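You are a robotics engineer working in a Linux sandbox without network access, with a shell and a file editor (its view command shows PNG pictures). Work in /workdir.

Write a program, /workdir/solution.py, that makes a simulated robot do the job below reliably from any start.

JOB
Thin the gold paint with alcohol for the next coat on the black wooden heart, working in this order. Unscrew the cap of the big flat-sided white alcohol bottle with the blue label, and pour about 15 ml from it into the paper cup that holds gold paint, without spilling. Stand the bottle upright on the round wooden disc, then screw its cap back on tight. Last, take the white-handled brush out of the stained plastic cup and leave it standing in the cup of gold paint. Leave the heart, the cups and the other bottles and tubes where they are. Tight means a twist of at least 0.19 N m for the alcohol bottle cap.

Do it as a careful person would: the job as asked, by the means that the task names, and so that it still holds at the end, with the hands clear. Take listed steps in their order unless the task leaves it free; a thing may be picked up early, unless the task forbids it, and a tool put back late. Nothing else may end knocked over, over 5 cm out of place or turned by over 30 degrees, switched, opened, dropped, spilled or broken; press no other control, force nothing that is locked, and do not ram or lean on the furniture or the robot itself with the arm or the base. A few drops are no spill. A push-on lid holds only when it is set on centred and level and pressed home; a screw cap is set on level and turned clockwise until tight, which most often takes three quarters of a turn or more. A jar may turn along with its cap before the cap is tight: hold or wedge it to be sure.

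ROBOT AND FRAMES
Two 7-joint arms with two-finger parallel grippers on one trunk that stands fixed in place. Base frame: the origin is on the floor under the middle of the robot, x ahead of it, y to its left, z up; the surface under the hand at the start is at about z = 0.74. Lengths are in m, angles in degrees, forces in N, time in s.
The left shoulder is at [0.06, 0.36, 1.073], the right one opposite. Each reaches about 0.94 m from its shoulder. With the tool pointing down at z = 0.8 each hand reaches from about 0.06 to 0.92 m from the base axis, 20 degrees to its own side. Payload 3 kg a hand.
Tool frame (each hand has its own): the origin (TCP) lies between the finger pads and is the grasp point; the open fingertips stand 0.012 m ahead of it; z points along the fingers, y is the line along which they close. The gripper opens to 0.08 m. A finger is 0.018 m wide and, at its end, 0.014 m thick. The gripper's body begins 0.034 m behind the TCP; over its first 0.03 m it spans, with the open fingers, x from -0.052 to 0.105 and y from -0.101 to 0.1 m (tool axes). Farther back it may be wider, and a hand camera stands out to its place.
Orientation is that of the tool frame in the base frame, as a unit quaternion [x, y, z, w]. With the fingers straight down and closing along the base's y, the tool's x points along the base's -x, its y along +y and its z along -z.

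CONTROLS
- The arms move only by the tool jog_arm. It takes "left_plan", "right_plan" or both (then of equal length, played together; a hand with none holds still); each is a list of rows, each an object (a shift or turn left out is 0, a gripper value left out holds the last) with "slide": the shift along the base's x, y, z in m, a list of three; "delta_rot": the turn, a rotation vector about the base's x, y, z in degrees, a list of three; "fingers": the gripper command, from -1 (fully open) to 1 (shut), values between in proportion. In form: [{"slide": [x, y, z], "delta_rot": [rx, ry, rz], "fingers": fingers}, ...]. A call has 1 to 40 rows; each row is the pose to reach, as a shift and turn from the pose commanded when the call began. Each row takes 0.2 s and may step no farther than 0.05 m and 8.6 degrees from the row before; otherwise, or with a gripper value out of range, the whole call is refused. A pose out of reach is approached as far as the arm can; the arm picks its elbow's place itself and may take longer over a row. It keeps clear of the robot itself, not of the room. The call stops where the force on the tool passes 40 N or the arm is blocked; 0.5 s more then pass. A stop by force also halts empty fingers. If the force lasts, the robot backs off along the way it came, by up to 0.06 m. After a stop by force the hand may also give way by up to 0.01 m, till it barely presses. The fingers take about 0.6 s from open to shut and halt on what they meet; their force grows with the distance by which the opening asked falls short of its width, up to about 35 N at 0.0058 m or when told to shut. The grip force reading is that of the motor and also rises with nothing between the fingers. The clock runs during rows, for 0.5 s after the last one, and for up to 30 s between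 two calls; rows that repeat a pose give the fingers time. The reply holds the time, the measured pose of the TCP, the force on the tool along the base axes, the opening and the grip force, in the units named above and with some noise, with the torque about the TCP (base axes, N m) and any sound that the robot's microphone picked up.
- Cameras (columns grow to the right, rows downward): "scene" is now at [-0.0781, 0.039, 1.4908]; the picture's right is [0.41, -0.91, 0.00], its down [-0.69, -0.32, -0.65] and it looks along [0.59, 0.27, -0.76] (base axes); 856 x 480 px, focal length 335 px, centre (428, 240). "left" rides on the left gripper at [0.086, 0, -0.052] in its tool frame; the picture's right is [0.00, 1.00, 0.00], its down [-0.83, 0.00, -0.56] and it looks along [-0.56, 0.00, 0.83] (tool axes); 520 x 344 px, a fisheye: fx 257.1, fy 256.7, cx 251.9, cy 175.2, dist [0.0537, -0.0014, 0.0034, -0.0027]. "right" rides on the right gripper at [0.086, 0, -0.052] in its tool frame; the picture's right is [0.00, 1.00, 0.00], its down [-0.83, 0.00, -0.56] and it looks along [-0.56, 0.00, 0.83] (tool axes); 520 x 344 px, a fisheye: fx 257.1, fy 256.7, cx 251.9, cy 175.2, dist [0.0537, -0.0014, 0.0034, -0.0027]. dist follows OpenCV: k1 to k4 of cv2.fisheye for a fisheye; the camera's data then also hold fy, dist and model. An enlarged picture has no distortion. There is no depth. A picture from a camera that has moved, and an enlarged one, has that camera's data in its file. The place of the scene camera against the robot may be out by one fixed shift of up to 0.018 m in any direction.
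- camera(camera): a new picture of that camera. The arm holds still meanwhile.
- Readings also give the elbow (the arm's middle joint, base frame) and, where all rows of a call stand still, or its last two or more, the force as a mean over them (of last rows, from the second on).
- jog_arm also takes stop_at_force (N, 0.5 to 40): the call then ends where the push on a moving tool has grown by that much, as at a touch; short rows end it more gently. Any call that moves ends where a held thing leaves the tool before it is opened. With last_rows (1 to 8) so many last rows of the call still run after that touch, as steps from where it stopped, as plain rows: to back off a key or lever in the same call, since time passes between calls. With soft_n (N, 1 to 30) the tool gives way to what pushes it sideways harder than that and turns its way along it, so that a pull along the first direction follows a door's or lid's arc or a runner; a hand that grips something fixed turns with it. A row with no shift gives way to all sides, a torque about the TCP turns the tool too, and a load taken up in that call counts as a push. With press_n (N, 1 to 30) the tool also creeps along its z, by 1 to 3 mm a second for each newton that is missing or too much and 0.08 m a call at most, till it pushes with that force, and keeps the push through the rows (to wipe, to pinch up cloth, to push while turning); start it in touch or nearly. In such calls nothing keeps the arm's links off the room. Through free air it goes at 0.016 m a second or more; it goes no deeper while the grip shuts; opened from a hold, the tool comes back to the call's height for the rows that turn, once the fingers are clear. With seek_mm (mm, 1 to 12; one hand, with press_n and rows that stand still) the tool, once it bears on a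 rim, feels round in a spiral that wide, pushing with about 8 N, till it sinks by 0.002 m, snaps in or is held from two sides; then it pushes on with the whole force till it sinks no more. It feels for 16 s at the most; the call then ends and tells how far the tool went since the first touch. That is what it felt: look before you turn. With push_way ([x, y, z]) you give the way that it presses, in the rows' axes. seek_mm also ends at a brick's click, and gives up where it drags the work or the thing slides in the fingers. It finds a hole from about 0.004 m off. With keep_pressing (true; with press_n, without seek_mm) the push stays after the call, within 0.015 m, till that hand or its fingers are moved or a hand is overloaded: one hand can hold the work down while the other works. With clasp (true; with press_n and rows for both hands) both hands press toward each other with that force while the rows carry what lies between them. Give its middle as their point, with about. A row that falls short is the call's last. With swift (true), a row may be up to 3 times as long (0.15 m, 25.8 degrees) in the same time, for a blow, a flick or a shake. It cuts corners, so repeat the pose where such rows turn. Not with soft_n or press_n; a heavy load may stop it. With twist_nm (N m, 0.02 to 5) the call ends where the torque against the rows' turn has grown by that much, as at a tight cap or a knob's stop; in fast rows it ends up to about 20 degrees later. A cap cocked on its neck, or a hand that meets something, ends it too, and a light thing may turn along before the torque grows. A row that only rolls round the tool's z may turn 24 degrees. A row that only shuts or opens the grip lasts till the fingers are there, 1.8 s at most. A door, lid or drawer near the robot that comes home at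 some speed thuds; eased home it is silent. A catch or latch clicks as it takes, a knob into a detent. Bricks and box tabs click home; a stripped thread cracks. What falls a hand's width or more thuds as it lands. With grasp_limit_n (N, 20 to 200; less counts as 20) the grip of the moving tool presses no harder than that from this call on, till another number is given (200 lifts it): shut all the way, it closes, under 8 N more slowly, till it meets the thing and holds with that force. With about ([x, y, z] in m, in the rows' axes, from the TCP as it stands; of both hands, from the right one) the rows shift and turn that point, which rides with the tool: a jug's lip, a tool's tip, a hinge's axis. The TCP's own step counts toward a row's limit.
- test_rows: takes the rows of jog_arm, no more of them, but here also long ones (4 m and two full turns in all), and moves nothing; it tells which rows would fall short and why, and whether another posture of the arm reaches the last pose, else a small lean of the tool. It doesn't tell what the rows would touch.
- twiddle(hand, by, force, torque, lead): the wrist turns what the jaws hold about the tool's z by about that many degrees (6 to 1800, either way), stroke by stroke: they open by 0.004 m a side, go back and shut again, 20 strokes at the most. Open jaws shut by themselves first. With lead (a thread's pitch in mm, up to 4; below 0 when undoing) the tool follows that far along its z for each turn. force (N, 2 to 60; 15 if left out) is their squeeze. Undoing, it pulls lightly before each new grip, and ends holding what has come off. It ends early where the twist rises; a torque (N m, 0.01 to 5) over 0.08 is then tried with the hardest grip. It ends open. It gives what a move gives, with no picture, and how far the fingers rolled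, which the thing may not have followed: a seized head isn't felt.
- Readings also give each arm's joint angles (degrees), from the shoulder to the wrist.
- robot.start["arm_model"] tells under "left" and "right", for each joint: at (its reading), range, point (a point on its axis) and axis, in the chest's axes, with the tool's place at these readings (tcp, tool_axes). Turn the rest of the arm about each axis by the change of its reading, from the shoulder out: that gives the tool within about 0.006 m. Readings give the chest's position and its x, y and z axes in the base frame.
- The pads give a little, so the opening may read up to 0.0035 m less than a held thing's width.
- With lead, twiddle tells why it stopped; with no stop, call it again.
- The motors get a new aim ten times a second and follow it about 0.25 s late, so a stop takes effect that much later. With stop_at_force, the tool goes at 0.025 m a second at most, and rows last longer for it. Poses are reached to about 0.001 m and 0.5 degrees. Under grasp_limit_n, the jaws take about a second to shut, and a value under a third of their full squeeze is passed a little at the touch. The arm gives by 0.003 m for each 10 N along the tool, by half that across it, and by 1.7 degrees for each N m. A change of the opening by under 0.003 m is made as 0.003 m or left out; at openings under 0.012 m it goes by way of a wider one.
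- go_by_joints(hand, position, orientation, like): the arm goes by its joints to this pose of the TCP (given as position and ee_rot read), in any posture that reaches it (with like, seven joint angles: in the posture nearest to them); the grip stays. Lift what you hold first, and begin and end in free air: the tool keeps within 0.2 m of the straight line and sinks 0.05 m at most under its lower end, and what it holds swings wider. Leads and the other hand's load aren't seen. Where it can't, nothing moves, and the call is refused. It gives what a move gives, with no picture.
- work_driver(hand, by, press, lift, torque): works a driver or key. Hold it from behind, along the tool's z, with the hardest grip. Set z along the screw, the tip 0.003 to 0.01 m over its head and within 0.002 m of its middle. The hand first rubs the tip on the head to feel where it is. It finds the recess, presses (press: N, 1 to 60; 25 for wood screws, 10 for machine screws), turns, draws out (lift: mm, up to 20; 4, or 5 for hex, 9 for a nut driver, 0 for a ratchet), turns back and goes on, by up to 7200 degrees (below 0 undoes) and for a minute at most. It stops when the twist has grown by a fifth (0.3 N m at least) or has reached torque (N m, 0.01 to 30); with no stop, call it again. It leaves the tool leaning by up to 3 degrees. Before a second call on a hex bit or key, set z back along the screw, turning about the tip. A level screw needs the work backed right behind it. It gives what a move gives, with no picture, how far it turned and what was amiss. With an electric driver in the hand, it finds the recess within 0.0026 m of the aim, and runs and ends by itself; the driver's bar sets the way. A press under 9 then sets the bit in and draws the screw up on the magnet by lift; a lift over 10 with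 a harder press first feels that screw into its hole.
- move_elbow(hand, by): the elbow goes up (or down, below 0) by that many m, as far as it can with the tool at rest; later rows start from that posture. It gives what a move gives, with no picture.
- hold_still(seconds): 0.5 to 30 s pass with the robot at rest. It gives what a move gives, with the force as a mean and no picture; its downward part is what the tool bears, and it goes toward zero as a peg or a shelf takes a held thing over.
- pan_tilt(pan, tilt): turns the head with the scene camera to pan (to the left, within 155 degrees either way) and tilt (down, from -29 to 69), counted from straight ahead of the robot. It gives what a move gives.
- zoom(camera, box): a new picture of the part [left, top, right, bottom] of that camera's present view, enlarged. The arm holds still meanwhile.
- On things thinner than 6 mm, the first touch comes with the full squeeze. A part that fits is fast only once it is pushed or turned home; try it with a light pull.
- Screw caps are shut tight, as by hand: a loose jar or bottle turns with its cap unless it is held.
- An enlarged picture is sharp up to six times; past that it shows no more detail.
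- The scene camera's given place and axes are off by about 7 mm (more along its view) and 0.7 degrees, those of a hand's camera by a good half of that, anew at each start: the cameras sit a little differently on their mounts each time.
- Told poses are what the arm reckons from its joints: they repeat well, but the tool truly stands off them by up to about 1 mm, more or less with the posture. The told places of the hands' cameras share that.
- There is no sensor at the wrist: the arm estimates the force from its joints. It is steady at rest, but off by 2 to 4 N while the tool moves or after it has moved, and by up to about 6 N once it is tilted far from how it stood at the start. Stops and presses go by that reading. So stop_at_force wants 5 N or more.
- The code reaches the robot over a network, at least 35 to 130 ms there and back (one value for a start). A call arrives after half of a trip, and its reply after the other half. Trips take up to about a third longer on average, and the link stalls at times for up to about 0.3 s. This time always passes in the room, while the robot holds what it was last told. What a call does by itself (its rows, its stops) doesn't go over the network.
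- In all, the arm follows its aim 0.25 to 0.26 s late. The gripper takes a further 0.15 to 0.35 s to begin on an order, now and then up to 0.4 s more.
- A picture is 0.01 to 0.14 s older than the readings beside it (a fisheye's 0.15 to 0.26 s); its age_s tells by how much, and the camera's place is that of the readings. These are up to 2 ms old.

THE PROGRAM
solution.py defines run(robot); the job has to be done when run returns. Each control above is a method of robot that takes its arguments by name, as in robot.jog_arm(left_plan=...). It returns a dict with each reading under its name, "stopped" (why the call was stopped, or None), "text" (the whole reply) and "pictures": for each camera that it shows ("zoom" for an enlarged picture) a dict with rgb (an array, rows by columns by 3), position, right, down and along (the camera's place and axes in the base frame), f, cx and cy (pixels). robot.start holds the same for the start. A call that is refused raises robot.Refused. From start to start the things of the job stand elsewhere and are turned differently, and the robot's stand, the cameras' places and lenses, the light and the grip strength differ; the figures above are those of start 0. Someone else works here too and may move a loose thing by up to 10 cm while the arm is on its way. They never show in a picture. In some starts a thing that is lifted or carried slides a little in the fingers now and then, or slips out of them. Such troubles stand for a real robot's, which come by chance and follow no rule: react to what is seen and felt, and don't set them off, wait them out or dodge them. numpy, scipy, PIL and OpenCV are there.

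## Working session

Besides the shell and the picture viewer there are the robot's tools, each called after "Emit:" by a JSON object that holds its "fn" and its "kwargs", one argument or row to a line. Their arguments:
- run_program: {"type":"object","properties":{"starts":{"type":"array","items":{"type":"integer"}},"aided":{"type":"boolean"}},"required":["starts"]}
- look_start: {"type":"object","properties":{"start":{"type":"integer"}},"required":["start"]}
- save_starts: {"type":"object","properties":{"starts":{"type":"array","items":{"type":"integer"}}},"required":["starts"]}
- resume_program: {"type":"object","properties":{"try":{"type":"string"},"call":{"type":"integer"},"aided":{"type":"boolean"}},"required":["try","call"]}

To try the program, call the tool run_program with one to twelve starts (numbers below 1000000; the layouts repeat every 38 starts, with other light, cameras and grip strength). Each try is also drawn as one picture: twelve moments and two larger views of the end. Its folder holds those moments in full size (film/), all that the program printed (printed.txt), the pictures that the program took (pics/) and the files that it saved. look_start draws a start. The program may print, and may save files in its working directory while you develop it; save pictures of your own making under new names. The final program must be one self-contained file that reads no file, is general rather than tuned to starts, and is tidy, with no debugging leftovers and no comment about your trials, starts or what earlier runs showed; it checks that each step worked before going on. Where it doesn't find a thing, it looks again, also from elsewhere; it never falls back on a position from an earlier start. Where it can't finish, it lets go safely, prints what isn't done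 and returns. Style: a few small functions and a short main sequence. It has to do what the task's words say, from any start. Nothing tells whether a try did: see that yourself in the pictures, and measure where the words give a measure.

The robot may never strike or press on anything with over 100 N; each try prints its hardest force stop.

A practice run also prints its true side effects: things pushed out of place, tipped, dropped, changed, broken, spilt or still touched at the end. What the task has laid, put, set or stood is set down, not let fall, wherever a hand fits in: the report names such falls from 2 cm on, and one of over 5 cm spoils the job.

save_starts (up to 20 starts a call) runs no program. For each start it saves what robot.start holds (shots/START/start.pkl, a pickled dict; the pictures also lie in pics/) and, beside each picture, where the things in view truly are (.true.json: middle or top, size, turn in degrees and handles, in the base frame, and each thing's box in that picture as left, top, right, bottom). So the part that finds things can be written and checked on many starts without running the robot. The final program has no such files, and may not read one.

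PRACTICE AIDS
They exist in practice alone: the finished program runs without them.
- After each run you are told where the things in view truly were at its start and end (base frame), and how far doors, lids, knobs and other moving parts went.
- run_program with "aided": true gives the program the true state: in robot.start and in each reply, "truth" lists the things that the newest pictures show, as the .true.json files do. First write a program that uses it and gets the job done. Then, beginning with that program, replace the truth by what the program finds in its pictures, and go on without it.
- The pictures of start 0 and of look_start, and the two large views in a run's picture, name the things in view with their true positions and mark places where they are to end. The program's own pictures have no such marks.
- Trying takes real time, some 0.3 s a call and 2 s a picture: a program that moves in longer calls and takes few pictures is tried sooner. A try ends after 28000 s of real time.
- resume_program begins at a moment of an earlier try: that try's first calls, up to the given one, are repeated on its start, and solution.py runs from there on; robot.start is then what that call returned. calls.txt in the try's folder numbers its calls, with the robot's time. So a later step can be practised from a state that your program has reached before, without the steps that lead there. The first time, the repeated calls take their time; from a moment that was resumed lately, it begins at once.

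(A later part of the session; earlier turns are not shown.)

Emit:
{"fn": "run_program", "kwargs": {
  "starts": [56,57,55,59,63,54],
  "aided": true
}}

```text
start 56: the program ran to its end; ended at 431 s after 276 calls; force stops 0; side effects: alcohol bottle/cap was dropped, not set down; picture: runs/037_start56/film.png
truly, at the start (base frame, m): alcohol bottle middle [0.955, 0.228, 0.823], turned 30.0 degrees; gold paint cup middle [0.726, 0.116, 0.768], turned -70.0 degrees; round blank middle [0.427, 0.229, 0.743], turned -108.0 degrees; art brush middle [0.822, 0.233, 0.814], turned 179.0 degrees; gold paint flip lid middle [0.532, -0.054, 0.836], turned to -0.0 degrees (shut 0.0, open 150.0); gold paint cap middle [0.532, -0.054, 0.824], turned -1.0 degrees; pearl paint flip lid middle [0.557, 0.002, 0.836], turned to -0.0 degrees (shut 0.0, open 150.0); pearl paint cap middle [0.557, 0.002, 0.824], turned -5.0 degrees; gold paint bottle middle [0.532, -0.054, 0.784], turned -1.0 degrees; portion cup middle [0.691, -0.199, 0.766], turned 157.0 degrees; pearl paint bottle middle [0.557, 0.002, 0.784], turned -5.0 degrees; portion cup middle [0.694, -0.07, 0.766], turned 161.0 degrees; painted heart middle [0.747, -0.157, 0.795], turned -90.0 degrees; texture paste tube middle [0.68, 0.289, 0.837], turned 169.0 degrees; red paint tube middle [0.623, 0.26, 0.83], turned 173.0 degrees; portion cup middle [0.805, -0.062, 0.766], turned 152.0 degrees
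truly, at the end (base frame, m): alcohol bottle middle [0.276, 0.144, 0.823], turned 31.0 degrees; gold paint cup middle [0.726, 0.116, 0.768], turned -70.0 degrees; round blank middle [0.427, 0.229, 0.743], turned -108.0 degrees; art brush middle [0.751, 0.103, 0.812], turned -112.0 degrees; tote lid middle [0.525, 0.745, 0.886], turned -90.0 degrees
truly, parts that move: gold paint flip lid turns from 0 (shut) to 150 (open) degrees: -0 at the start, -0 to -0 on the way, -0 at the end; pearl paint flip lid turns from 0 (shut) to 150 (open) degrees: -0 at the start, -0 to -0 on the way, -0 at the end; box lid turns from 0 (shut) to 170 (open) degrees: -0 at the start, -0 to -0 on the way, -0 at the end

DROP brush 0.08 60 [ 0.34 -0.04  0.82] search LyingBrus:0.63 (1) t=70 -> LyingBrush err 1 at [0.401, -0.015, 0.744] tilt 90; TIDY OK 131 
DROP alcohol bottle 0.04 40 [ 0.31 -0.22  0.78] search LyingBott:0.41 (1) t=212 -> LyingBottle err 1 at [0.31, -0.14, 0.765] tilt 90; search Bottle:0.57 (1) t=277 -> Bottle err 1 at [0.28, -0.095, 0.823] tilt 0; TIDY OK 277 
DROP alcohol bottle 0.06 -40 [ 0.35 -0.14  0.8 ] search LyingBott:0.41 (1) t=337 -> LyingBottle err 15 at [0.462, -0.151, 0.765] tilt 90; search LyingBott:0.45 (1) t=370 -> LyingBottle err 1 at [0.462, -0.151, 0.765] tilt 90; search Bottle:0.41 (1) t=431 -> Bottle err 0 at [0.276, 0.144, 0.823] tilt 0; TIDY OK 431 Not done: unscrew the cap; pour 15 ml into the gold paint; stand the bottle on the disc; screw the cap on; stand the brush in the gold paint

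start 57: the program ran to its end; ended at 448 s after 277 calls; force stops 0; side effects: alcohol bottle/cap was dropped, not set down; picture: runs/037_start57/film.png
truly, at the start (base frame, m): alcohol bottle middle [0.872, 0.204, 0.823], turned 90.0 degrees; gold paint cup middle [0.512, 0.179, 0.768], turned 50.0 degrees; round blank middle [0.255, -0.141, 0.743], turned -92.0 degrees; art brush middle [0.822, 0.133, 0.814], turned 179.0 degrees; pearl paint flip lid middle [0.557, -0.098, 0.836], turned to -0.0 degrees (shut 0.0, open 150.0); gold paint flip lid middle [0.532, -0.154, 0.836], turned to -0.0 degrees (shut 0.0, open 150.0); tote lid middle [0.525, 0.645, 0.886], turned -90.0 degrees; pearl paint cap middle [0.557, -0.098, 0.824], turned -5.0 degrees; gold paint cap middle [0.532, -0.154, 0.824], turned -1.0 degrees; texture paste tube middle [0.68, 0.189, 0.837], turned 169.0 degrees; red paint tube middle [0.623, 0.16, 0.83], turned 173.0 degrees; pearl paint bottle middle [0.557, -0.098, 0.784], turned -5.0 degrees; gold paint bottle middle [0.532, -0.154, 0.784], turned -1.0 degrees; red stir stick middle [0.577, 0.046, 0.791], turned -20.0 degrees; portion cup middle [0.694, -0.171, 0.766], turned 161.0 degrees; tube cap middle [0.68, 0.189, 0.754], turned 169.0 degrees
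truly, at the end (base frame, m): alcohol bottle middle [0.372, -0.372, 0.823], turned 60.0 degrees; gold paint cup middle [0.514, 0.178, 0.768], turned 51.0 degrees; round blank middle [0.255, -0.141, 0.743], turned -92.0 degrees; art brush middle [0.489, 0.194, 0.812], turned -178.0 degrees; alcohol bottle cap middle [0.372, -0.372, 0.902], turned 60.0 degrees; tote lid middle [0.525, 0.645, 0.886], turned -90.0 degrees
truly, parts that move: pearl paint flip lid turns from 0 (shut) to 150 (open) degrees: -0 at the start, -0 to -0 on the way, -0 at the end; gold paint flip lid turns from 0 (shut) to 150 (open) degrees: -0 at the start, -0 to -0 on the way, -0 at the end; box lid turns from 0 (shut) to 170 (open) degrees: -0 at the start, -0 to -0 on the way, -0 at the end

DROP brush 0.08 60 [0.27 0.06 0.82] search LyingBrus:0.51 (1) t=65 -> LyingBrush err 2 at [0.341, 0.014, 0.744] tilt 90; slid brush 7 t=111 err 5>2 tilt -0; TIDY OK 128 
DROP alcohol bottle 0.04 40 [0.41 0.11 0.78] search LyingBott:0.35 (1) t=203 -> LyingBottle err 2 at [0.414, 0.013, 0.765] tilt 90; search Bottle:0.57 (1) t=271 -> Bottle err 1 at [0.264, 0.066, 0.823] tilt 0; TIDY OK 271 
DROP alcohol bottle 0.06 -40 [0.45 0.04 0.8 ] search LyingBott:0.63 (1) t=331 -> LyingBottle err 1 at [0.539, 0.097, 0.765] tilt 90; search LyingBott:0.64 (1) t=386 -> LyingBottle err 1 at [0.447, -0.442, 0.765] tilt 90; search Bottle:0.59 (1) t=448 -> Bottle err 0 at [0.372, -0.372, 0.823] tilt 0; TIDY OK 448 Not done: unscrew the cap; pour 15 ml into the gold paint; stand the bottle on the disc; screw the cap on; stand the brush in the gold paint

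start 55: the program crashed; ended at 366 s after 287 calls; force stops 0; side effects: none; picture: runs/037_start55/film.png
truly, at the start (base frame, m): alcohol bottle middle [0.237, -0.344, 0.823], turned 101.0 degrees; gold paint cup middle [0.49, -0.324, 0.768], turned 2.0 degrees; round blank middle [0.91, -0.36, 0.743], turned 123.0 degrees; art brush middle [0.428, -0.483, 0.814], turned -1.0 degrees; texture paste tube middle [0.571, -0.539, 0.837], turned -11.0 degrees; alcohol bottle cap middle [0.237, -0.344, 0.902], turned 101.0 degrees; painted heart middle [0.503, -0.093, 0.795], turned 90.0 degrees; silver stir stick middle [0.518, -0.454, 0.791], turned -93.0 degrees; portion cup middle [0.436, -0.028, 0.766], turned -37.0 degrees; stained cup middle [0.428, -0.457, 0.771], turned 159.0 degrees; red paint tube middle [0.627, -0.51, 0.83], turned -7.0 degrees; alcohol sprayer trigger middle [0.285, 0.244, 0.92], turned to -0.0 degrees (shut 0.0, open 20.0); silver paint cup middle [0.536, -0.455, 0.768], turned 166.0 degrees; portion cup middle [0.445, -0.188, 0.766], turned -28.0 degrees; portion cup middle [0.556, -0.179, 0.766], turned -19.0 degrees; tube cap middle [0.57, -0.539, 0.754], turned -11.0 degrees
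truly, at the end (base frame, m): alcohol bottle middle [0.237, -0.344, 0.823], turned 101.0 degrees; gold paint cup middle [0.49, -0.324, 0.768], turned 2.0 degrees; round blank middle [0.91, -0.36, 0.743], turned 123.0 degrees; art brush middle [0.746, -0.444, 0.773], turned -96.0 degrees; medium pump middle [0.31, 0.4, 0.935], slid to -0.0 (shut 0.0, open 0.013); alcohol sprayer trigger middle [0.285, 0.244, 0.92], turned to -0.0 degrees (shut 0.0, open 20.0); alcohol bottle cap middle [0.237, -0.344, 0.902], turned 101.0 degrees; heat tool plug middle [0.249, 0.57, 0.835], turned 90.0 degrees; heat tool switch middle [0.425, 0.485, 0.799], turned to 9.0 degrees (shut 9.0, open -9.0); medium bottle middle [0.295, 0.4, 0.822], turned 90.0 degrees; alcohol sprayer middle [0.285, 0.275, 0.852], turned 90.0 degrees
truly, parts that move: alcohol sprayer trigger turns from 0 (shut) to 20 (open) degrees: -0 at the start, -0 to -0 on the way, -0 at the end; gold paint flip lid turns from 0 (shut) to 150 (open) degrees: -0 at the start, -0 to -0 on the way, -0 at the end; pearl paint flip lid turns from 0 (shut) to 150 (open) degrees: -0 at the start, -0 to -0 on the way, -0 at the end; medium pump slides from 0 (shut) to 13 (open) mm: -0 at the start, -0 to -0 on the way, -0 at the end; heat tool switch turns from 9 (shut) to -9 (open) degrees: 9 at the start, 9 to 9 on the way, 9 at the end

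DROP brush 0.08 60 [ 0.8  -0.48  0.82] search (3) t=137 < regain_brush search search the brush is nowhere to be seen 137 > search (3) t=221 < regain_brush search search the brush is nowhere to be seen 221 > search (3) t=302 < regain_brush search search the brush is nowhere to be seen 302 > search (3) t=366 Traceback (most recent call last):
  File "<frozen runpy>", line 203, in _run_module_as_main
  File "<frozen runpy>", line 88, in _run_code
  File "solution.py", line 2086, in run
    _run(robot)
    ~~~~^^^^^^^
  File "solution.py", line 1982, in run
    if not attempt(step, arms, things):
           ~~~~~~~^^^^^^^^^^^^^^^^^^^^
  File "solution.py", line 2127, in attempt
    experiment(kind); return False
    ~~~~~~~~~~^^^^^^
  File "solution.py", line 2112, in experiment
    move_brush(arms,brush,tumbler,cup)
    ~~~~~~~~~~^^^^^^^^^^^^^^^^^^^^^^^^
  File "solution.py", line 1752, in move_brush
    unmoved(cup, arm.other)
    ~~~~~~~^^^^^^^^^^^^^^^^
  File "solution.py", line 1102, in unmoved
    search(arm, thing.top, thing)
    ~~~~~~^^^^^^^^^^^^^^^^^^^^^^^
  File "solution.py", line 2068, in search
    try: f=_search(arm,centre,*shapes)
           ~~~~~~~^^^^^^^^^^^^^^^^^^^^
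  File "solution.py", line 1094, in search
    raise Trouble(f'the {shapes[0].name} is nowhere to be seen')
<run_path>.Trouble: the cup of gold paint is nowhere to be seen

start 59: the program crashed; ended at 274 s after 128 calls; force stops 0; side effects: alcohol bottle/cap is still touched; picture: runs/037_start59/film.png
truly, at the start (base frame, m): alcohol bottle middle [0.914, 0.084, 0.823], turned -28.0 degrees; gold paint cup middle [0.497, -0.025, 0.768], turned -13.0 degrees; round blank middle [0.338, 0.179, 0.743], turned -144.0 degrees; art brush middle [0.822, 0.133, 0.814], turned 179.0 degrees; gold paint flip lid middle [0.532, -0.154, 0.836], turned to -0.0 degrees (shut 0.0, open 150.0); gold paint cap middle [0.532, -0.154, 0.824], turned -1.0 degrees; pearl paint flip lid middle [0.557, -0.098, 0.836], turned to -0.0 degrees (shut 0.0, open 150.0); pearl paint cap middle [0.557, -0.098, 0.824], turned -5.0 degrees; gold paint bottle middle [0.532, -0.154, 0.784], turned -1.0 degrees; pearl paint bottle middle [0.557, -0.098, 0.784], turned -5.0 degrees; red paint tube middle [0.623, 0.16, 0.83], turned 173.0 degrees; portion cup middle [0.694, -0.171, 0.766], turned 161.0 degrees; texture paste tube middle [0.68, 0.189, 0.837], turned 169.0 degrees; red stir stick middle [0.577, 0.046, 0.791], turned -20.0 degrees; portion cup middle [0.691, -0.299, 0.766], turned 157.0 degrees; painted heart middle [0.747, -0.257, 0.795], turned -90.0 degrees
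truly, at the end (base frame, m): alcohol bottle middle [0.459, -0.366, 0.823], turned -61.0 degrees; gold paint cup middle [0.497, -0.025, 0.768], turned -13.0 degrees; round blank middle [0.338, 0.179, 0.743], turned -144.0 degrees; art brush middle [0.822, 0.133, 0.814], turned 179.0 degrees; alcohol bottle cap middle [0.373, -0.167, 0.808], turned 170.0 degrees; gold paint cap middle [0.532, -0.154, 0.824], turned -1.0 degrees; gold paint flip lid middle [0.532, -0.154, 0.836], turned to -0.0 degrees (shut 0.0, open 150.0); gold paint bottle middle [0.532, -0.154, 0.784], turned -1.0 degrees; pearl paint cap middle [0.557, -0.098, 0.824], turned -5.0 degrees; pearl paint flip lid middle [0.557, -0.098, 0.836], turned to -0.0 degrees (shut 0.0, open 150.0); pearl paint bottle middle [0.557, -0.098, 0.784], turned -5.0 degrees; red stir stick middle [0.577, 0.046, 0.791], turned -20.0 degrees; red paint cup middle [0.585, 0.061, 0.768], turned -6.0 degrees; portion cup middle [0.694, -0.171, 0.766], turned 161.0 degrees; portion cup middle [0.691, -0.299, 0.766], turned 157.0 degrees; tote lid middle [0.525, 0.645, 0.886], turned -90.0 degrees
truly, parts that move: gold paint flip lid turns from 0 (shut) to 150 (open) degrees: -0 at the start, -0 to -0 on the way, -0 at the end; pearl paint flip lid turns from 0 (shut) to 150 (open) degrees: -0 at the start, -0 to -0 on the way, -0 at the end
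Traceback (most recent call last):
  File "solution.py", line 2086, in run
    _run(robot)
    ~~~~^^^^^^^
  File "solution.py", line 1982, in run
    if not attempt(step, arms, things):
           ~~~~~~~^^^^^^^^^^^^^^^^^^^^
  File "solution.py", line 2127, in attempt
    experiment(kind); return False
    ~~~~~~~~~~^^^^^^
  File "solution.py", line 2121, in experiment
    if not drop(next(a for a in arms if a.held),h,t): return
           ~~~~^^^^^^^^^^^^^^^^^^^^^^^^^^^^^^^^^^^^^
  File "solution.py", line 2094, in drop
    sc,ways=arm.postures(tools,seeds=4); i=arm.travel(sc+RNG.uniform(0,1,len(sc)),ways); arm.move(*tools[i])
                                           ~~~~~~~~~~^^^^^^^^^^^^^^^^^^^^^^^^^^^^^^^^^^
  File "solution.py", line 341, in travel
    raise Trouble(f'the {self.side} arm finds no clear way')
<run_path>.Trouble: the right arm finds no clear way

start 63: the program ran to its end; ended at 770 s after 530 calls; force stops 1, the hardest at 43 N; side effects: alcohol bottle/cap is still touched; picture: runs/037_start63/film.png
truly, at the start (base frame, m): alcohol bottle middle [0.929, 0.196, 0.823], turned -148.0 degrees; gold paint cup middle [0.705, -0.001, 0.768], turned -115.0 degrees; round blank middle [0.231, 0.115, 0.743], turned 162.0 degrees; art brush middle [0.822, 0.133, 0.814], turned 179.0 degrees; gold paint flip lid middle [0.532, -0.154, 0.836], turned to -0.0 degrees (shut 0.0, open 150.0); pearl paint flip lid middle [0.557, -0.098, 0.836], turned to -0.0 degrees (shut 0.0, open 150.0); gold paint cap middle [0.532, -0.154, 0.824], turned -1.0 degrees; pearl paint cap middle [0.557, -0.098, 0.824], turned -5.0 degrees; gold paint bottle middle [0.532, -0.154, 0.784], turned -1.0 degrees; pearl paint bottle middle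 [0.557, -0.098, 0.784], turned -5.0 degrees; portion cup middle [0.694, -0.171, 0.766], turned 161.0 degrees; red stir stick middle [0.577, 0.046, 0.791], turned -20.0 degrees; red paint tube middle [0.623, 0.16, 0.83], turned 173.0 degrees; painted heart middle [0.747, -0.257, 0.795], turned -90.0 degrees; texture paste tube middle [0.68, 0.189, 0.837], turned 169.0 degrees; portion cup middle [0.691, -0.299, 0.766], turned 157.0 degrees
truly, at the end (base frame, m): alcohol bottle middle [0.392, -0.068, 0.823], turned -121.0 degrees; gold paint cup middle [0.705, -0.001, 0.768], turned -115.0 degrees; round blank middle [0.231, 0.115, 0.743], turned 162.0 degrees; art brush middle [0.822, 0.133, 0.814], turned 179.0 degrees; alcohol bottle cap middle [0.507, -0.459, 0.755], turned -82.0 degrees; craft brush middle [0.448, -0.628, 0.744], turned 180.0 degrees; portion cup middle [0.691, -0.299, 0.766], turned 157.0 degrees; small heart middle [0.737, -0.598, 0.743], turned 10.0 degrees; gold paint bottle middle [0.532, -0.154, 0.784], turned -1.0 degrees; sponge middle [0.495, -0.725, 0.756]; gold paint cap middle [0.532, -0.154, 0.824], turned -1.0 degrees; gold paint flip lid middle [0.532, -0.154, 0.836], turned to -0.0 degrees (shut 0.0, open 150.0); sanding block middle [0.595, -0.725, 0.755], turned -86.0 degrees; painted heart middle [0.747, -0.257, 0.795], turned -90.0 degrees; portion cup middle [0.694, -0.171, 0.766], turned 161.0 degrees; portion cup middle [0.814, -0.322, 0.766], turned 143.0 degrees
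truly, parts that move: gold paint flip lid turns from 0 (shut) to 150 (open) degrees: -0 at the start, -0 to -0 on the way, -0 at the end; pearl paint flip lid turns from 0 (shut) to 150 (open) degrees: -0 at the start, -0 to -0 on the way, -0 at the end; box lid turns from 0 (shut) to 170 (open) degrees: -0 at the start, -0 to -0 on the way, -0 at the end; alcohol sprayer trigger turns from 0 (shut) to 20 (open) degrees: -0 at the start, -0 to -0 on the way, -0 at the end; medium pump slides from 0 (shut) to 13 (open) mm: -0 at the start, -0 to -0 on the way, -0 at the end

DROP cap 0.05 75 [ 0.52 -0.36  0.79] search LyingCap:0.68 (1) t=318 -> LyingCap err 1 at [0.508, -0.472, 0.754] tilt 90; search LyingCap:0.66 (1) t=348 -> LyingCap err 1 at [0.508, -0.472, 0.754] tilt 90; search LyingCap:0.63 (1) t=369 -> LyingCap err 1 at [0.508, -0.472, 0.754] tilt 90; search LyingCap:0.65 (1) t=395 -> LyingCap err 1 at [0.508, -0.472, 0.754] tilt 90; search LyingCap:0.61 (1) t=422 -> LyingCap err 1 at [0.508, -0.472, 0.754] tilt 90; < regain_cap regain set_right pick_up approach the cap does not stay in its place 422 > search LyingCap:0.63 (1) t=444 -> LyingCap err 1 at [0.508, -0.472, 0.754] tilt 90; search LyingCap:0.48 (3) t=506 -> LyingCap err 33 at [0.508, -0.472, 0.754] tilt 90; search LyingCap:0.66 (2) t=560 -> LyingCap err 1 at [0.508, -0.472, 0.754] tilt 90; search LyingCap:0.62 (2) t=603 -> LyingCap err 1 at [0.508, -0.472, 0.754] tilt 90; search LyingCap:0.67 (1) t=627 -> LyingCap err 1 at [0.508, -0.472, 0.754] tilt 90; < regain_cap regain set_right pick_up approach the cap does not stay in its place 627 > search LyingCap:0.65 (1) t=649 -> LyingCap err 1 at [0.508, -0.472, 0.754] tilt 90; search LyingCap:0.66 (2) t=692 -> LyingCap err 1 at [0.508, -0.472, 0.754] tilt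 90; search LyingCap:0.65 (1) t=717 -> LyingCap err 1 at [0.508, -0.472, 0.754] tilt 90; search LyingCap:0.36 (2) t=758 -> LyingCap err 33 at [0.508, -0.472, 0.754] tilt 90;   stopped: jog_arm stopped in row 6 (right hand): the force on the tool passed its limit at 43 N (the readings are from after the stop); the commanded pose is now the me
< regain_cap regain set_right pick_up grasp the fingers miss the cap 770 > Not done: unscrew the cap; pour 15 ml into the gold paint; stand the bottle on the disc; screw the cap on; stand the brush in the gold paint

start 54: the program ran to its end; ended at 268 s after 120 calls; force stops 0; side effects: none; picture: runs/037_start54/film.png
truly, at the start (base frame, m): alcohol bottle middle [0.894, -0.021, 0.823], turned 76.0 degrees; gold paint cup middle [0.495, 0.041, 0.768], turned -67.0 degrees; round blank middle [0.386, -0.145, 0.743], turned 8.0 degrees; art brush middle [0.822, 0.133, 0.814], turned 179.0 degrees; gold paint flip lid middle [0.532, -0.154, 0.836], turned to -0.0 degrees (shut 0.0, open 150.0); gold paint cap middle [0.532, -0.154, 0.824], turned -1.0 degrees; texture paste tube middle [0.68, 0.189, 0.837], turned 169.0 degrees; pearl paint flip lid middle [0.557, -0.098, 0.836], turned to -0.0 degrees (shut 0.0, open 150.0); red paint tube middle [0.623, 0.16, 0.83], turned 173.0 degrees; pearl paint cap middle [0.557, -0.098, 0.824], turned -5.0 degrees; gold paint bottle middle [0.532, -0.154, 0.784], turned -1.0 degrees; pearl paint bottle middle [0.557, -0.098, 0.784], turned -5.0 degrees; portion cup middle [0.691, -0.299, 0.766], turned 157.0 degrees; tube cap middle [0.68, 0.189, 0.754], turned 169.0 degrees; portion cup middle [0.694, -0.171, 0.766], turned 161.0 degrees; tube cap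 middle [0.623, 0.16, 0.751], turned 173.0 degrees
truly, at the end (base frame, m): alcohol bottle middle [0.349, 0.095, 0.823], turned -140.0 degrees; gold paint cup middle [0.495, 0.041, 0.768], turned -67.0 degrees; round blank middle [0.386, -0.145, 0.743], turned 8.0 degrees; art brush middle [0.822, 0.133, 0.814], turned 179.0 degrees; tote lid middle [0.525, 0.645, 0.886], turned -90.0 degrees
truly, parts that move: gold paint flip lid turns from 0 (shut) to 150 (open) degrees: -0 at the start, -0 to -0 on the way, -0 at the end; pearl paint flip lid turns from 0 (shut) to 150 (open) degrees: -0 at the start, -0 to -0 on the way, -0 at the end; alcohol sprayer trigger turns from 0 (shut) to 20 (open) degrees: -0 at the start, -0 to -0 on the way, -0 at the end; medium pump slides from 0 (shut) to 13 (open) mm: -0 at the start, -0 to -0 on the way, -0 at the end
[1 t=9] The job is done.
```

```bash
cd /workdir; ls; wc -l src/*.py; cat src/10_base.py src/20_arm.py
```

```text
__pycache__
dev
pics
runs
shots
solution.py
src
start0
   78 src/10_base.py
  342 src/20_arm.py
  106 src/25_view.py
  272 src/28_things.py
   56 src/29_calibrate.py
  123 src/30_room.py
   94 src/35_survey.py
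  150 src/40_handling.py
  176 src/50_open.py
   59 src/55_carry.py
  150 src/60_pour.py
  108 src/70_close.py
   39 src/80_brush.py
  160 src/85_fallen.py
   72 src/90_main.py
 1985 total
"""Thin the gold paint: open the alcohol bottle, pour 15 ml, stand it on the disc, cap it, move the brush.

The hand cameras survey the table, calibrate themselves on it and map what stands there.
Every reach is then planned against that map, and every step is checked by sight or touch.
"""
import contextlib
import copy
import functools
import itertools

import cv2
import numpy as np
from scipy import interpolate, ndimage, optimize, spatial
from scipy.spatial.transform import Rotation

TABLE = 0.74
UP = np.array([0.0, 0.0, 1.0])
RNG = np.random.default_rng(0)


class Trouble(Exception):
    """A step could not be done."""


# ---------------------------------------------------------------- geometry

def unit(v):
    v = np.asarray(v, float)
    return v / (np.linalg.norm(v, axis=-1, keepdims=True) + 1e-12)


def turn(x=0.0, y=0.0, z=0.0):
    """The pose that turns by this rotation vector (degrees)."""
    return pose(rotation=Rotation.from_rotvec([x, y, z], degrees=True).as_matrix())


def pose(position=(0, 0, 0), rotation=np.eye(3)):
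    T = np.eye(4)
    T[:3, :3], T[:3, 3] = rotation, position
    return T


def apply(T, points):
    """Points (n, 3) carried by one pose or by a stack of poses."""
    return points @ np.swapaxes(T[..., :3, :3], -1, -2) + T[..., None, :3, 3]


def raised(T, height):
    return pose(UP * height) @ T


def difference(a, b):
    """Shift and rotation vector (degrees) that lead from pose a to pose b."""
    rotation = Rotation.from_matrix(b[:3, :3] @ a[:3, :3].T)
    return b[:3, 3] - a[:3, 3], rotation.as_rotvec(degrees=True)


def between(a, b, count):
    """count poses on the straight way from a (left out) to b."""
    shift, spin = difference(a, b)
    return [pose(a[:3, 3] + s * shift, turn(*s * spin)[:3, :3] @ a[:3, :3])
            for s in np.linspace(0, 1, count + 1)[1:]]


def slant(pitch, camera_up=True):
    """A tool that points along +x, pitch degrees below level, its jaws closing level."""
    return turn(y=90 + pitch) @ turn(z=180 * camera_up)


def ring(radius, height=0.0, count=32):
    a = np.linspace(0, 2 * np.pi, count, endpoint=False)
    return np.stack([radius * np.cos(a), radius * np.sin(a), np.full(count, height)], 1)


def ranked(scores, limit=None):
    """Indices of the finite scores, best first."""
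    order = np.argsort(-scores)
    return order[np.isfinite(scores[order])][:limit]


# ---------------------------------------------------------------- the arms

CAMERA = pose([0.086, 0, -0.052]) @ turn(y=-34.25) @ turn(z=90)   # in the tool frame
# Balls that cover the hand: x, y, z in the tool frame, and radius.
HAND = np.array([(0, y, z, 0.024) for z in (-0.056, -0.092) for y in np.linspace(-0.083, 0.083, 7)]
                + [(0, 0, z, 0.048) for z in (-0.135, -0.175, -0.215, -0.255)]
                + [(-0.039, y, z, 0.018) for y in (-0.0105, 0.0105) for z in (-0.0525, -0.0735)]
                + [(0.092, 0, -0.065, 0.021), (0.058, 0, -0.082, 0.013), (0, -0.068, -0.128, 0.029), (0, 0.068, -0.128, 0.029)])
# Balls that cover the links: at a joint, then so far along two joint axes (mirrored for the other arm), and radius.
LINKS = [(1, 1, 0.06, 2, 0, 0.08), (1, 1, -0.06, 2, 0, 0.08), (2, 1, 0, 2, 0, 0.07),
         (3, 3, 0.055, 4, 0, 0.072), (3, 3, -0.055, 4, 0, 0.072),
         (4, 4, 0.37, 5, 0, 0.065), (4, 4, 0.30, 5, 0, 0.062), (4, 4, 0.24, 5, 0.005, 0.06),
         (4, 4, 0.18, 5, 0.045, 0.052), (4, 4, 0.12, 5, 0.072, 0.046), (4, 4, 0.06, 5, 0.082, 0.05),
         (4, 4, 0, 5, 0.075, 0.062), (4, 4, 0, 5, 0.01, 0.058)]
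FINGER = [(0.007, 0.005, 0.012), (0.011, -0.007, 0.014), (0.019, -0.02, 0.016), (0.024, -0.032, 0.016)]
NO_LOAD = np.zeros((0, 4))
OPEN = 0.08
ELBOW_FOLD, WRIST_FOLD = 160, 5       # bent farther, the arm comes too near itself


class Arm:
    """One arm: its kinematics, its clearance from the room, and its moves."""

    def __init__(self, robot, state, side, room):
        self.robot, self.state, self.side, self.room = robot, state, side, room
        self.sign = 1 if side == 'left' else -1
        model, chest = state['arm_model'][side], np.array(state['chest position'])
        self.zero = np.array(model['at'])
        self.low, self.high = np.array(model['range']).T
        self.high[3], self.low[5] = ELBOW_FOLD, WRIST_FOLD
        self.points, self.axes = model['point'] + chest, unit(model['axis'])
        self.tool = pose(model['tcp'] + chest, Rotation.from_matrix(np.transpose(model['tool_axes'])).as_matrix())
        self.column = np.array([(*self.points[0, :2], z, 0.095) for z in np.arange(TABLE + 0.05, 1.1, 0.07)] + [(*chest, 0.07)])
        self.other = None
        self.held = None
        self.grasp = np.eye(4)       # pose of what the hand holds, in the tool frame
        self.mount = np.eye(4)       # true pose of the hand camera in its nominal frame

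    def read(self, name):
        return np.array(self.state[f'{self.side}_{name}'])

    @property
    def joints(self):
        return self.read('joint angles')

    @property
    def pose(self):
        return pose(self.read('position'), Rotation.from_quat(self.read('ee_rot')).as_matrix())

    @property
    def load(self):
        return NO_LOAD if self.held is None else self.held.carried(self.grasp)

    @property
    def parked(self):
        """The posture in which it waits: high up, and as far out to its side as there is room."""
        out = 40.0 if self.room.sides[self.side] > 0.72 else 18.0
        return np.array([-out, -38, 0, 132, 0, 86, -out])

    @property
    def rest(self):
        return self.bulk(self.parked, opening=OPEN, load=NO_LOAD)

    def forward(self, q):
        """Tool poses, joint points and joint axes for the postures q (n, 7)."""
        angles = np.radians(np.atleast_2d(q) - self.zero)[:, :, None, None]
        R, t = np.tile(np.eye(3), (len(angles), 1, 1)), np.zeros((len(angles), 3))
        points, axes = np.empty((2, len(angles), 7, 3))
        for i, (point, axis) in enumerate(zip(self.points, self.axes)):
            K = np.cross(np.eye(3), axis)
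            points[:, i], axes[:, i] = R @ point + t, R @ axis
            R = R @ (np.eye(3) + np.sin(angles[:, i]) * K + (1 - np.cos(angles[:, i])) * (K @ K))
            t = points[:, i] - R @ point
        T = np.tile(np.eye(4), (len(angles), 1, 1))
        T[:, :3, :3], T[:, :3, 3] = R, t
        return T @ self.tool, points, axes

    def solve(self, q, error, rows=slice(0, 6), rounds=6):
        """Least joint steps, as the robot takes them, that cancel these rows of error(tool poses)."""
        for _ in range(rounds):
            T, points, axes = self.forward(q)
            J = np.concatenate([np.cross(axes, T[:, None, :3, 3] - points), axes], 2)[:, :, rows]
            e = error(T)
            gram = J.transpose(0, 2, 1) @ J + 1e-4 * np.eye(J.shape[2])
            step = np.degrees(J @ np.linalg.solve(gram, e[..., None]))[..., 0]
            q = np.clip(q + step / np.maximum(1, np.abs(step).max(1, keepdims=True) / 25), self.low, self.high)
        return q, np.abs(e).max(1) < 0.002

    def inverse(self, goals, q, rounds=6):
        def error(T):
            spin = Rotation.from_matrix(goals[:, :3, :3] @ T[:, :3, :3].transpose(0, 2, 1))
            return np.concatenate([goals[:, :3, 3] - T[:, :3, 3], spin.as_rotvec()], 1)
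        return self.solve(q, error, rounds=rounds)

    def balls(self, q, opening=None, load=None):
        """Centres (n, k, 3) and radii (k) of balls over the links, the hand and its load, in that order."""
        half = (self.read('opening') if opening is None else opening) / 2
        fingers = [(0, s * (half + y), z, 0.012) for s in (-1, 1) for y, z in ((0.006, 0.003), (0.017, -0.021))]
        carried = np.vstack([HAND, fingers, self.load if load is None else load])
        T, points, axes = self.forward(q)
        links = [points[:, j] + self.sign * (s * axes[:, a] - t * axes[:, b]) for j, a, s, b, t, _ in LINKS]
        centres = np.concatenate([np.stack(links, 1), apply(T, carried[:, :3])], 1)
        return centres, np.concatenate([[link[-1] for link in LINKS], carried[:, 3]])

    def outline(self):
        """Balls (base frame) that cover what the hand camera sees of its own fingers."""
        half = self.read('opening') / 2
        balls = np.array([(0, s * (half + y), z, r) for s in (-1, 1) for y, z, r in FINGER])
        return np.column_stack([apply(self.pose, balls[:, :3]), balls[:, 3]])

    def bulk(self, q=None, **how):
        """Balls (base frame) that cover the arm in these postures, or in its present one."""
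        centres, radii = self.balls(self.joints if q is None else q, **how)
        return np.column_stack([centres.reshape(-1, 3), np.tile(radii, len(centres))])

    def clearance(self, q, opening=None, load=None, skip=(), partner=None, exact=False):
        """How far each posture keeps from the room (but for the things in skip) and from the robot.

        partner holds the balls to assume for the other arm. In exact moves the hand may come nearer."""
        centres, radii = self.balls(q, opening, load)
        body = len(LINKS) + len(HAND)
        rest = np.vstack([self.other.column, self.other.bulk() if partner is None else partner])
        gaps = ball_distance(centres, rest) - radii
        gaps[:, 2:] = np.minimum(gaps[:, 2:], self.room.distance(centres[:, 2:], [*skip, self.held, self.other.held]) - radii[2:])
        gaps[:, 8:] = np.minimum(gaps[:, 8:], ball_distance(centres[:, 8:], self.column) - radii[8:] - 0.01)
        gaps[:, len(LINKS):] *= 1 + 0.3 * exact
        gaps[:, body:body + 4] *= 1 + 1.5 * exact
        return np.minimum(gaps.min(1), (centres[:, :body, 2] - radii[:body] - TABLE).min(1) * (1 + 1.5 * exact))

    def trace(self, paths, q, need, how):
        """Follow each path from near its posture in q: the score, whether the margins are kept, and the postures.

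        The score grows with the clearance and the room left in the joints, and falls as the elbow swings out."""
        q, alive = self.inverse(paths[:, 0], q, 22)
        ways, score, kept = np.repeat(q[:, None], paths.shape[1], 1), np.full(len(q), np.inf), alive.copy()
        for step in range(paths.shape[1]):
            i = np.flatnonzero(alive)
            if not len(i):
                break
            last = ways[i, step - 1]
            ways[i, step], reached = self.inverse(paths[i, step], last, 5)
            q = ways[i, step]
            room = np.minimum(np.minimum(q - self.low, self.high - q).min(1), q[:, 3] - 30)
            gap = self.clearance(q, exact=True, **how)
            alive[i] = reached & (gap > need - 0.03) & (np.abs(q - last).max(1) < 35)
            kept[i] &= (gap > need) & (room > 500 * need)
            score[i] = np.minimum(score[i], np.minimum(gap / 0.03, 1) + np.minimum(0.6, np.minimum(room / 40, room / 10 - 0.9)))
        score -= 0.0004 * np.abs(ways[:, 0] - self.joints).sum(1) + 0.003 * np.abs(ways[..., 2]).max(1)
        return np.where(alive, score, -np.inf), kept & alive, ways

    def postures(self, paths, need=0.01, seeds=12, **how):
        """For each path of tool poses (c, m, 4, 4), the score of the best way along it (-inf: none) and its postures.

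        The search begins with random postures and then varies the most promising ones."""
        which = np.repeat(np.arange(len(paths)), seeds)
        q = RNG.uniform(self.low, self.high, (len(which), 7)) * [.6, .9, .7, 1, 1, .9, 1]
        q[:, 3], q[::seeds] = 110, self.joints
        best, ways = np.full(len(paths), -np.inf), np.zeros((*paths.shape[:2], 7))
        for spread in (25, 10, 0):
            score, kept, found = self.trace(paths[which], q, need, how)
            for i in ranked(np.where(kept, score, -np.inf)):
                if score[i] > best[which[i]]:
                    best[which[i]], ways[which[i]] = score[i], found[i]
            order = ranked(score)
            firsts = np.sort(np.unique(which[order], return_index=True)[1])
            parents = np.repeat(order[firsts][:len(paths) // 6 + 3], seeds)
            if not len(parents):
                break
            which, q = which[parents], found[parents, 0] + RNG.normal(0, spread, (len(parents), 7))
        return best, ways

    def vantages(self, target, bearings=range(0, 360, 30), slopes=(30, 45, 60, 75), reaches=(0.28, 0.38, 0.52), partner=None):
        """Postures, with their scores, in which the hand camera has a free sight of the target."""
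        offsets = np.array([(turn(z=bearing) @ turn(y=-slope))[:3, 0] * reach
                            for bearing, slope, reach in itertools.product(bearings, slopes, reaches)])
        lines = target + np.linspace(0.15, 1, 18)[:, None] * offsets[:, None]
        partner = self.other.bulk() if partner is None else partner
        gaps = self.room.distance(lines)
        free = np.minimum(gaps, ball_distance(lines, partner))[:, 4:].min(1)
        merits = np.minimum(free, 0.04) * 25 + np.minimum(gaps.min(1), 0.02) * 50 + np.minimum(unit(offsets)[:, 2], 0.7) * 3
        merits = np.where(free > 0.01, merits - 4 * np.linalg.norm(offsets, axis=1), -np.inf)
        tools = aimed(target + offsets, target)
        scores, ways = self.postures(tools[:, None], need=0.015, seeds=3, partner=partner)
        return scores + np.repeat(merits, len(tools) // len(merits)), ways

    def route(self, goal, upright=None, count=24):
        """Postures that lead clear of everything to the posture goal, or None.

        upright is a direction in the tool frame that has to keep pointing up."""
        ends = np.array([self.joints, goal])
        heights = self.forward(ends)[0][:, 2, 3]
        s, fine = np.linspace(0, 1, count), np.linspace(0, 1, 4 * count - 3)
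        need = np.minimum(0.025, self.clearance(ends) - 0.002)
        if need[1] < -0.002:
            return None
        need = np.minimum(0.025, np.minimum(need[0] + 0.1 * s, need[1] + 0.1 * (1 - s)))
        for tries, spread in ((12, 10), (120, 45), (400, 80)):
            bend = np.linspace(0, 1, tries)[:, None, None] * np.sin(np.pi * s)[:, None]
            q = ends[0] + np.outer(s, ends[1] - ends[0]) + bend * RNG.normal(0, spread, (tries, 1, 7))
            z = (np.interp(s, [0, 1], heights) + bend[..., 0] * RNG.uniform(0, 0.3, (tries, 1))).ravel()

            def error(T):
                lean = [] if upright is None else np.cross(T[:, :3, :3] @ upright, UP).T[:2]
                return np.column_stack([z - T[:, 2, 3], *lean])
            q, ok = self.solve(q.reshape(-1, 7), error, slice(2, 3 if upright is None else 5), 10)
            ok &= self.clearance(q) > np.tile(need, tries)
            q = q.reshape(tries, count, 7)
            q[:, -1] = goal
            steps = np.abs(np.diff(q, axis=1)).max(2)
            good = ok.reshape(tries, count)[:, 1:-1].all(1) & (steps.max(1) < 22)
            for i in ranked(np.where(good, -steps.sum(1), -np.inf), 10):
                route = interpolate.interp1d(s, q[i], axis=0)(fine)
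                if (self.clearance(route) > np.interp(fine, s, need) - 0.005).all():
                    return route
        return None

    def call(self, control, **arguments):
        reply = getattr(self.robot, control)(**arguments)
        self.state.update(reply)
        thing = self.held
        if thing is not None:
            thing.pose = self.pose @ self.grasp
            if self.read('opening') < 0.002 or f'{self.side} hand): the held thing left' in str(reply['stopped']):
                self.held, thing.lost, thing.pose = None, thing, pose([*thing.place[:2], TABLE])
                raise Trouble(f'the {thing.name} has slipped out of the fingers')
        return reply

    def follow(self, route, upright=None):
        """Drive along a route in hops, the shorter the nearer it passes to anything."""
        tools, gaps, at = self.forward(route)[0], self.clearance(route), 0

        def safe(end):
            line = np.linspace(route[at], route[end], end - at + 1)
            if upright is not None and (self.forward(line)[0][:, 2, :3] @ upright).min() < 0.998:
                return False
            gap = self.clearance(line)
            return (gap > np.minimum(gaps[at:end + 1] - 0.002, 0.04)).all() and np.ptp(line, axis=0).max() < 6 + 600 * gap.min()
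        while at < len(route) - 1:
            at = max([at + 1, *itertools.takewhile(safe, range(at + 2, len(route)))])
            reply = self.call('go_by_joints', hand=self.side, position=tools[at, :3, 3].tolist(),
                              orientation=Rotation.from_matrix(tools[at, :3, :3]).as_quat().tolist(),
                              like=route[at].tolist())
            if reply['stopped']:
                raise Trouble(f'the {self.side} arm was stopped on its way: {reply["stopped"]}')

    def head_for(self, scores, goals):
        """Go to the best of these postures that can be reached; tells which, or None."""
        upright = self.pose[2, :3] if isinstance(self.held, Bottle) else None
        for i in ranked(scores, 8):
            route = self.route(goals[i], upright)
            if route is not None:
                with contextlib.suppress(self.robot.Refused):
                    self.follow(route, upright)
                    return i
        return None

    def travel(self, scores, ways):
        """Go to the start of the best of these ways that can be reached; tells which."""
        i = self.head_for(scores, ways[:, 0])
        if i is None:
            raise Trouble(f'the {self.side} arm finds no clear way')
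        return i

    def move(self, *goals, speed=0.1, spin=25, opening=None, **options):
        """Straight moves through the goals at speed (m/s) and spin (degrees/s); tells why it stopped."""
        poses = [self.pose]
        for goal in goals:
            shift, angle = map(np.linalg.norm, difference(poses[-1], goal))
            poses += between(poses[-1], goal, int(np.ceil(max(shift / speed, angle / spin, 0.01) / 0.2)))
        grip = {} if opening is None else {'fingers': 1 - 2 * opening / OPEN}
        for i in range(0, len(poses) - 1, 40):
            steps = [difference(poses[i], p) for p in poses[i + 1:i + 41]]
            rows = [{'slide': s.tolist(), 'delta_rot': r.tolist(), **grip} for s, r in steps]
            reply = self.call('jog_arm', **{f'{self.side}_plan': rows}, **options)
            if reply['stopped']:
                return reply['stopped']
            if 'out of reach' in reply['text'] and np.linalg.norm(difference(self.pose, poses[i + len(rows)])[0]) > 0.003:
                raise Trouble(f'the {self.side} arm falls short')
        return None

    def grip(self, opening, **options):
        """Set the jaws (0 shuts them); tells how far open they then are."""
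        self.call('jog_arm', **{f'{self.side}_plan': [{'fingers': 1 - 2 * opening / OPEN}]}, **options)
        return float(self.read('opening'))

    def hold(self, thing):
        """Count the thing, as it now lies, as part of the hand."""
        self.held, self.grasp = thing, np.linalg.inv(self.pose) @ thing.pose

    def release(self, opening):
        self.held = None
        self.grip(opening)

    def lower(self, depth):
        """Sink by depth at most, till the hand or its load bears on something; tells whether it did."""
        goal = raised(self.pose, -depth)
        for _ in range(4):
            height = self.pose[2, 3]
            stopped = self.move(goal, speed=0.01, stop_at_force=6)
            if not stopped or height - self.pose[2, 3] < 0.002:
                break
        return bool(stopped)

    def picture(self):
        self.call('hold_still', seconds=0.5)
        return View(self.robot.camera(camera=self.side)['pictures'][self.side], self)

    def look(self, thing):
        """A picture, and an enlarged one of the thing."""
        view = self.picture()
        return [view, view.enlarged((thing.place + thing.top) / 2, 0.045 + 0.3 * thing.circle[1] + thing.circle[0] + max(thing.stretch))]

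    def park(self):
        """Go up and out of the way; where the arms bar each other, they give way by turns."""
        for arm in (self, self.other) * 6:
            if np.abs(self.joints - self.parked).max() < 8:
                return
            if not isinstance(arm.held, Bottle):
                goals = np.clip(RNG.normal(arm.joints, 15, (300, 7)), arm.low + 8, arm.high - 8)
                goals[0] = arm.parked
                merits = np.minimum(arm.clearance(goals), 0.06) - np.abs(goals - goals[0]).mean(1) / 1000
                arm.head_for(merits + (np.arange(300) == 0), goals)
        raise Trouble(f'the {self.side} arm finds no way back')


def aimed(eyes, targets, rolls=range(0, 360, 30)):
    """Tool poses that put the hand camera at each eye, facing its target, in each of the rolls."""
    eyes, targets = np.broadcast_arrays(np.atleast_2d(eyes), targets)
    along = unit(targets - eyes)
    right = unit(np.cross(along, [0.6, 0.8, 0]))
    cameras = np.array([pose(*p) for p in zip(eyes, np.stack([right, np.cross(along, right), along], 2))])
    tools = np.array([turn(z=roll) @ turn(x=-10) @ np.linalg.inv(CAMERA) for roll in rolls])
    return (cameras[:, None] @ tools).reshape(-1, 4, 4)


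def ball_distance(points, balls):
    """Distance of each point from the nearest of the balls (m, 4)."""
    parts = np.array_split(points.reshape(-1, 3), points.size * len(balls) // 6000000 + 1)
    gaps = [(spatial.distance.cdist(part, balls[:, :3]) - balls[:, 3]).min(1) for part in parts]
    return np.concatenate(gaps).reshape(points.shape[:-1])
```

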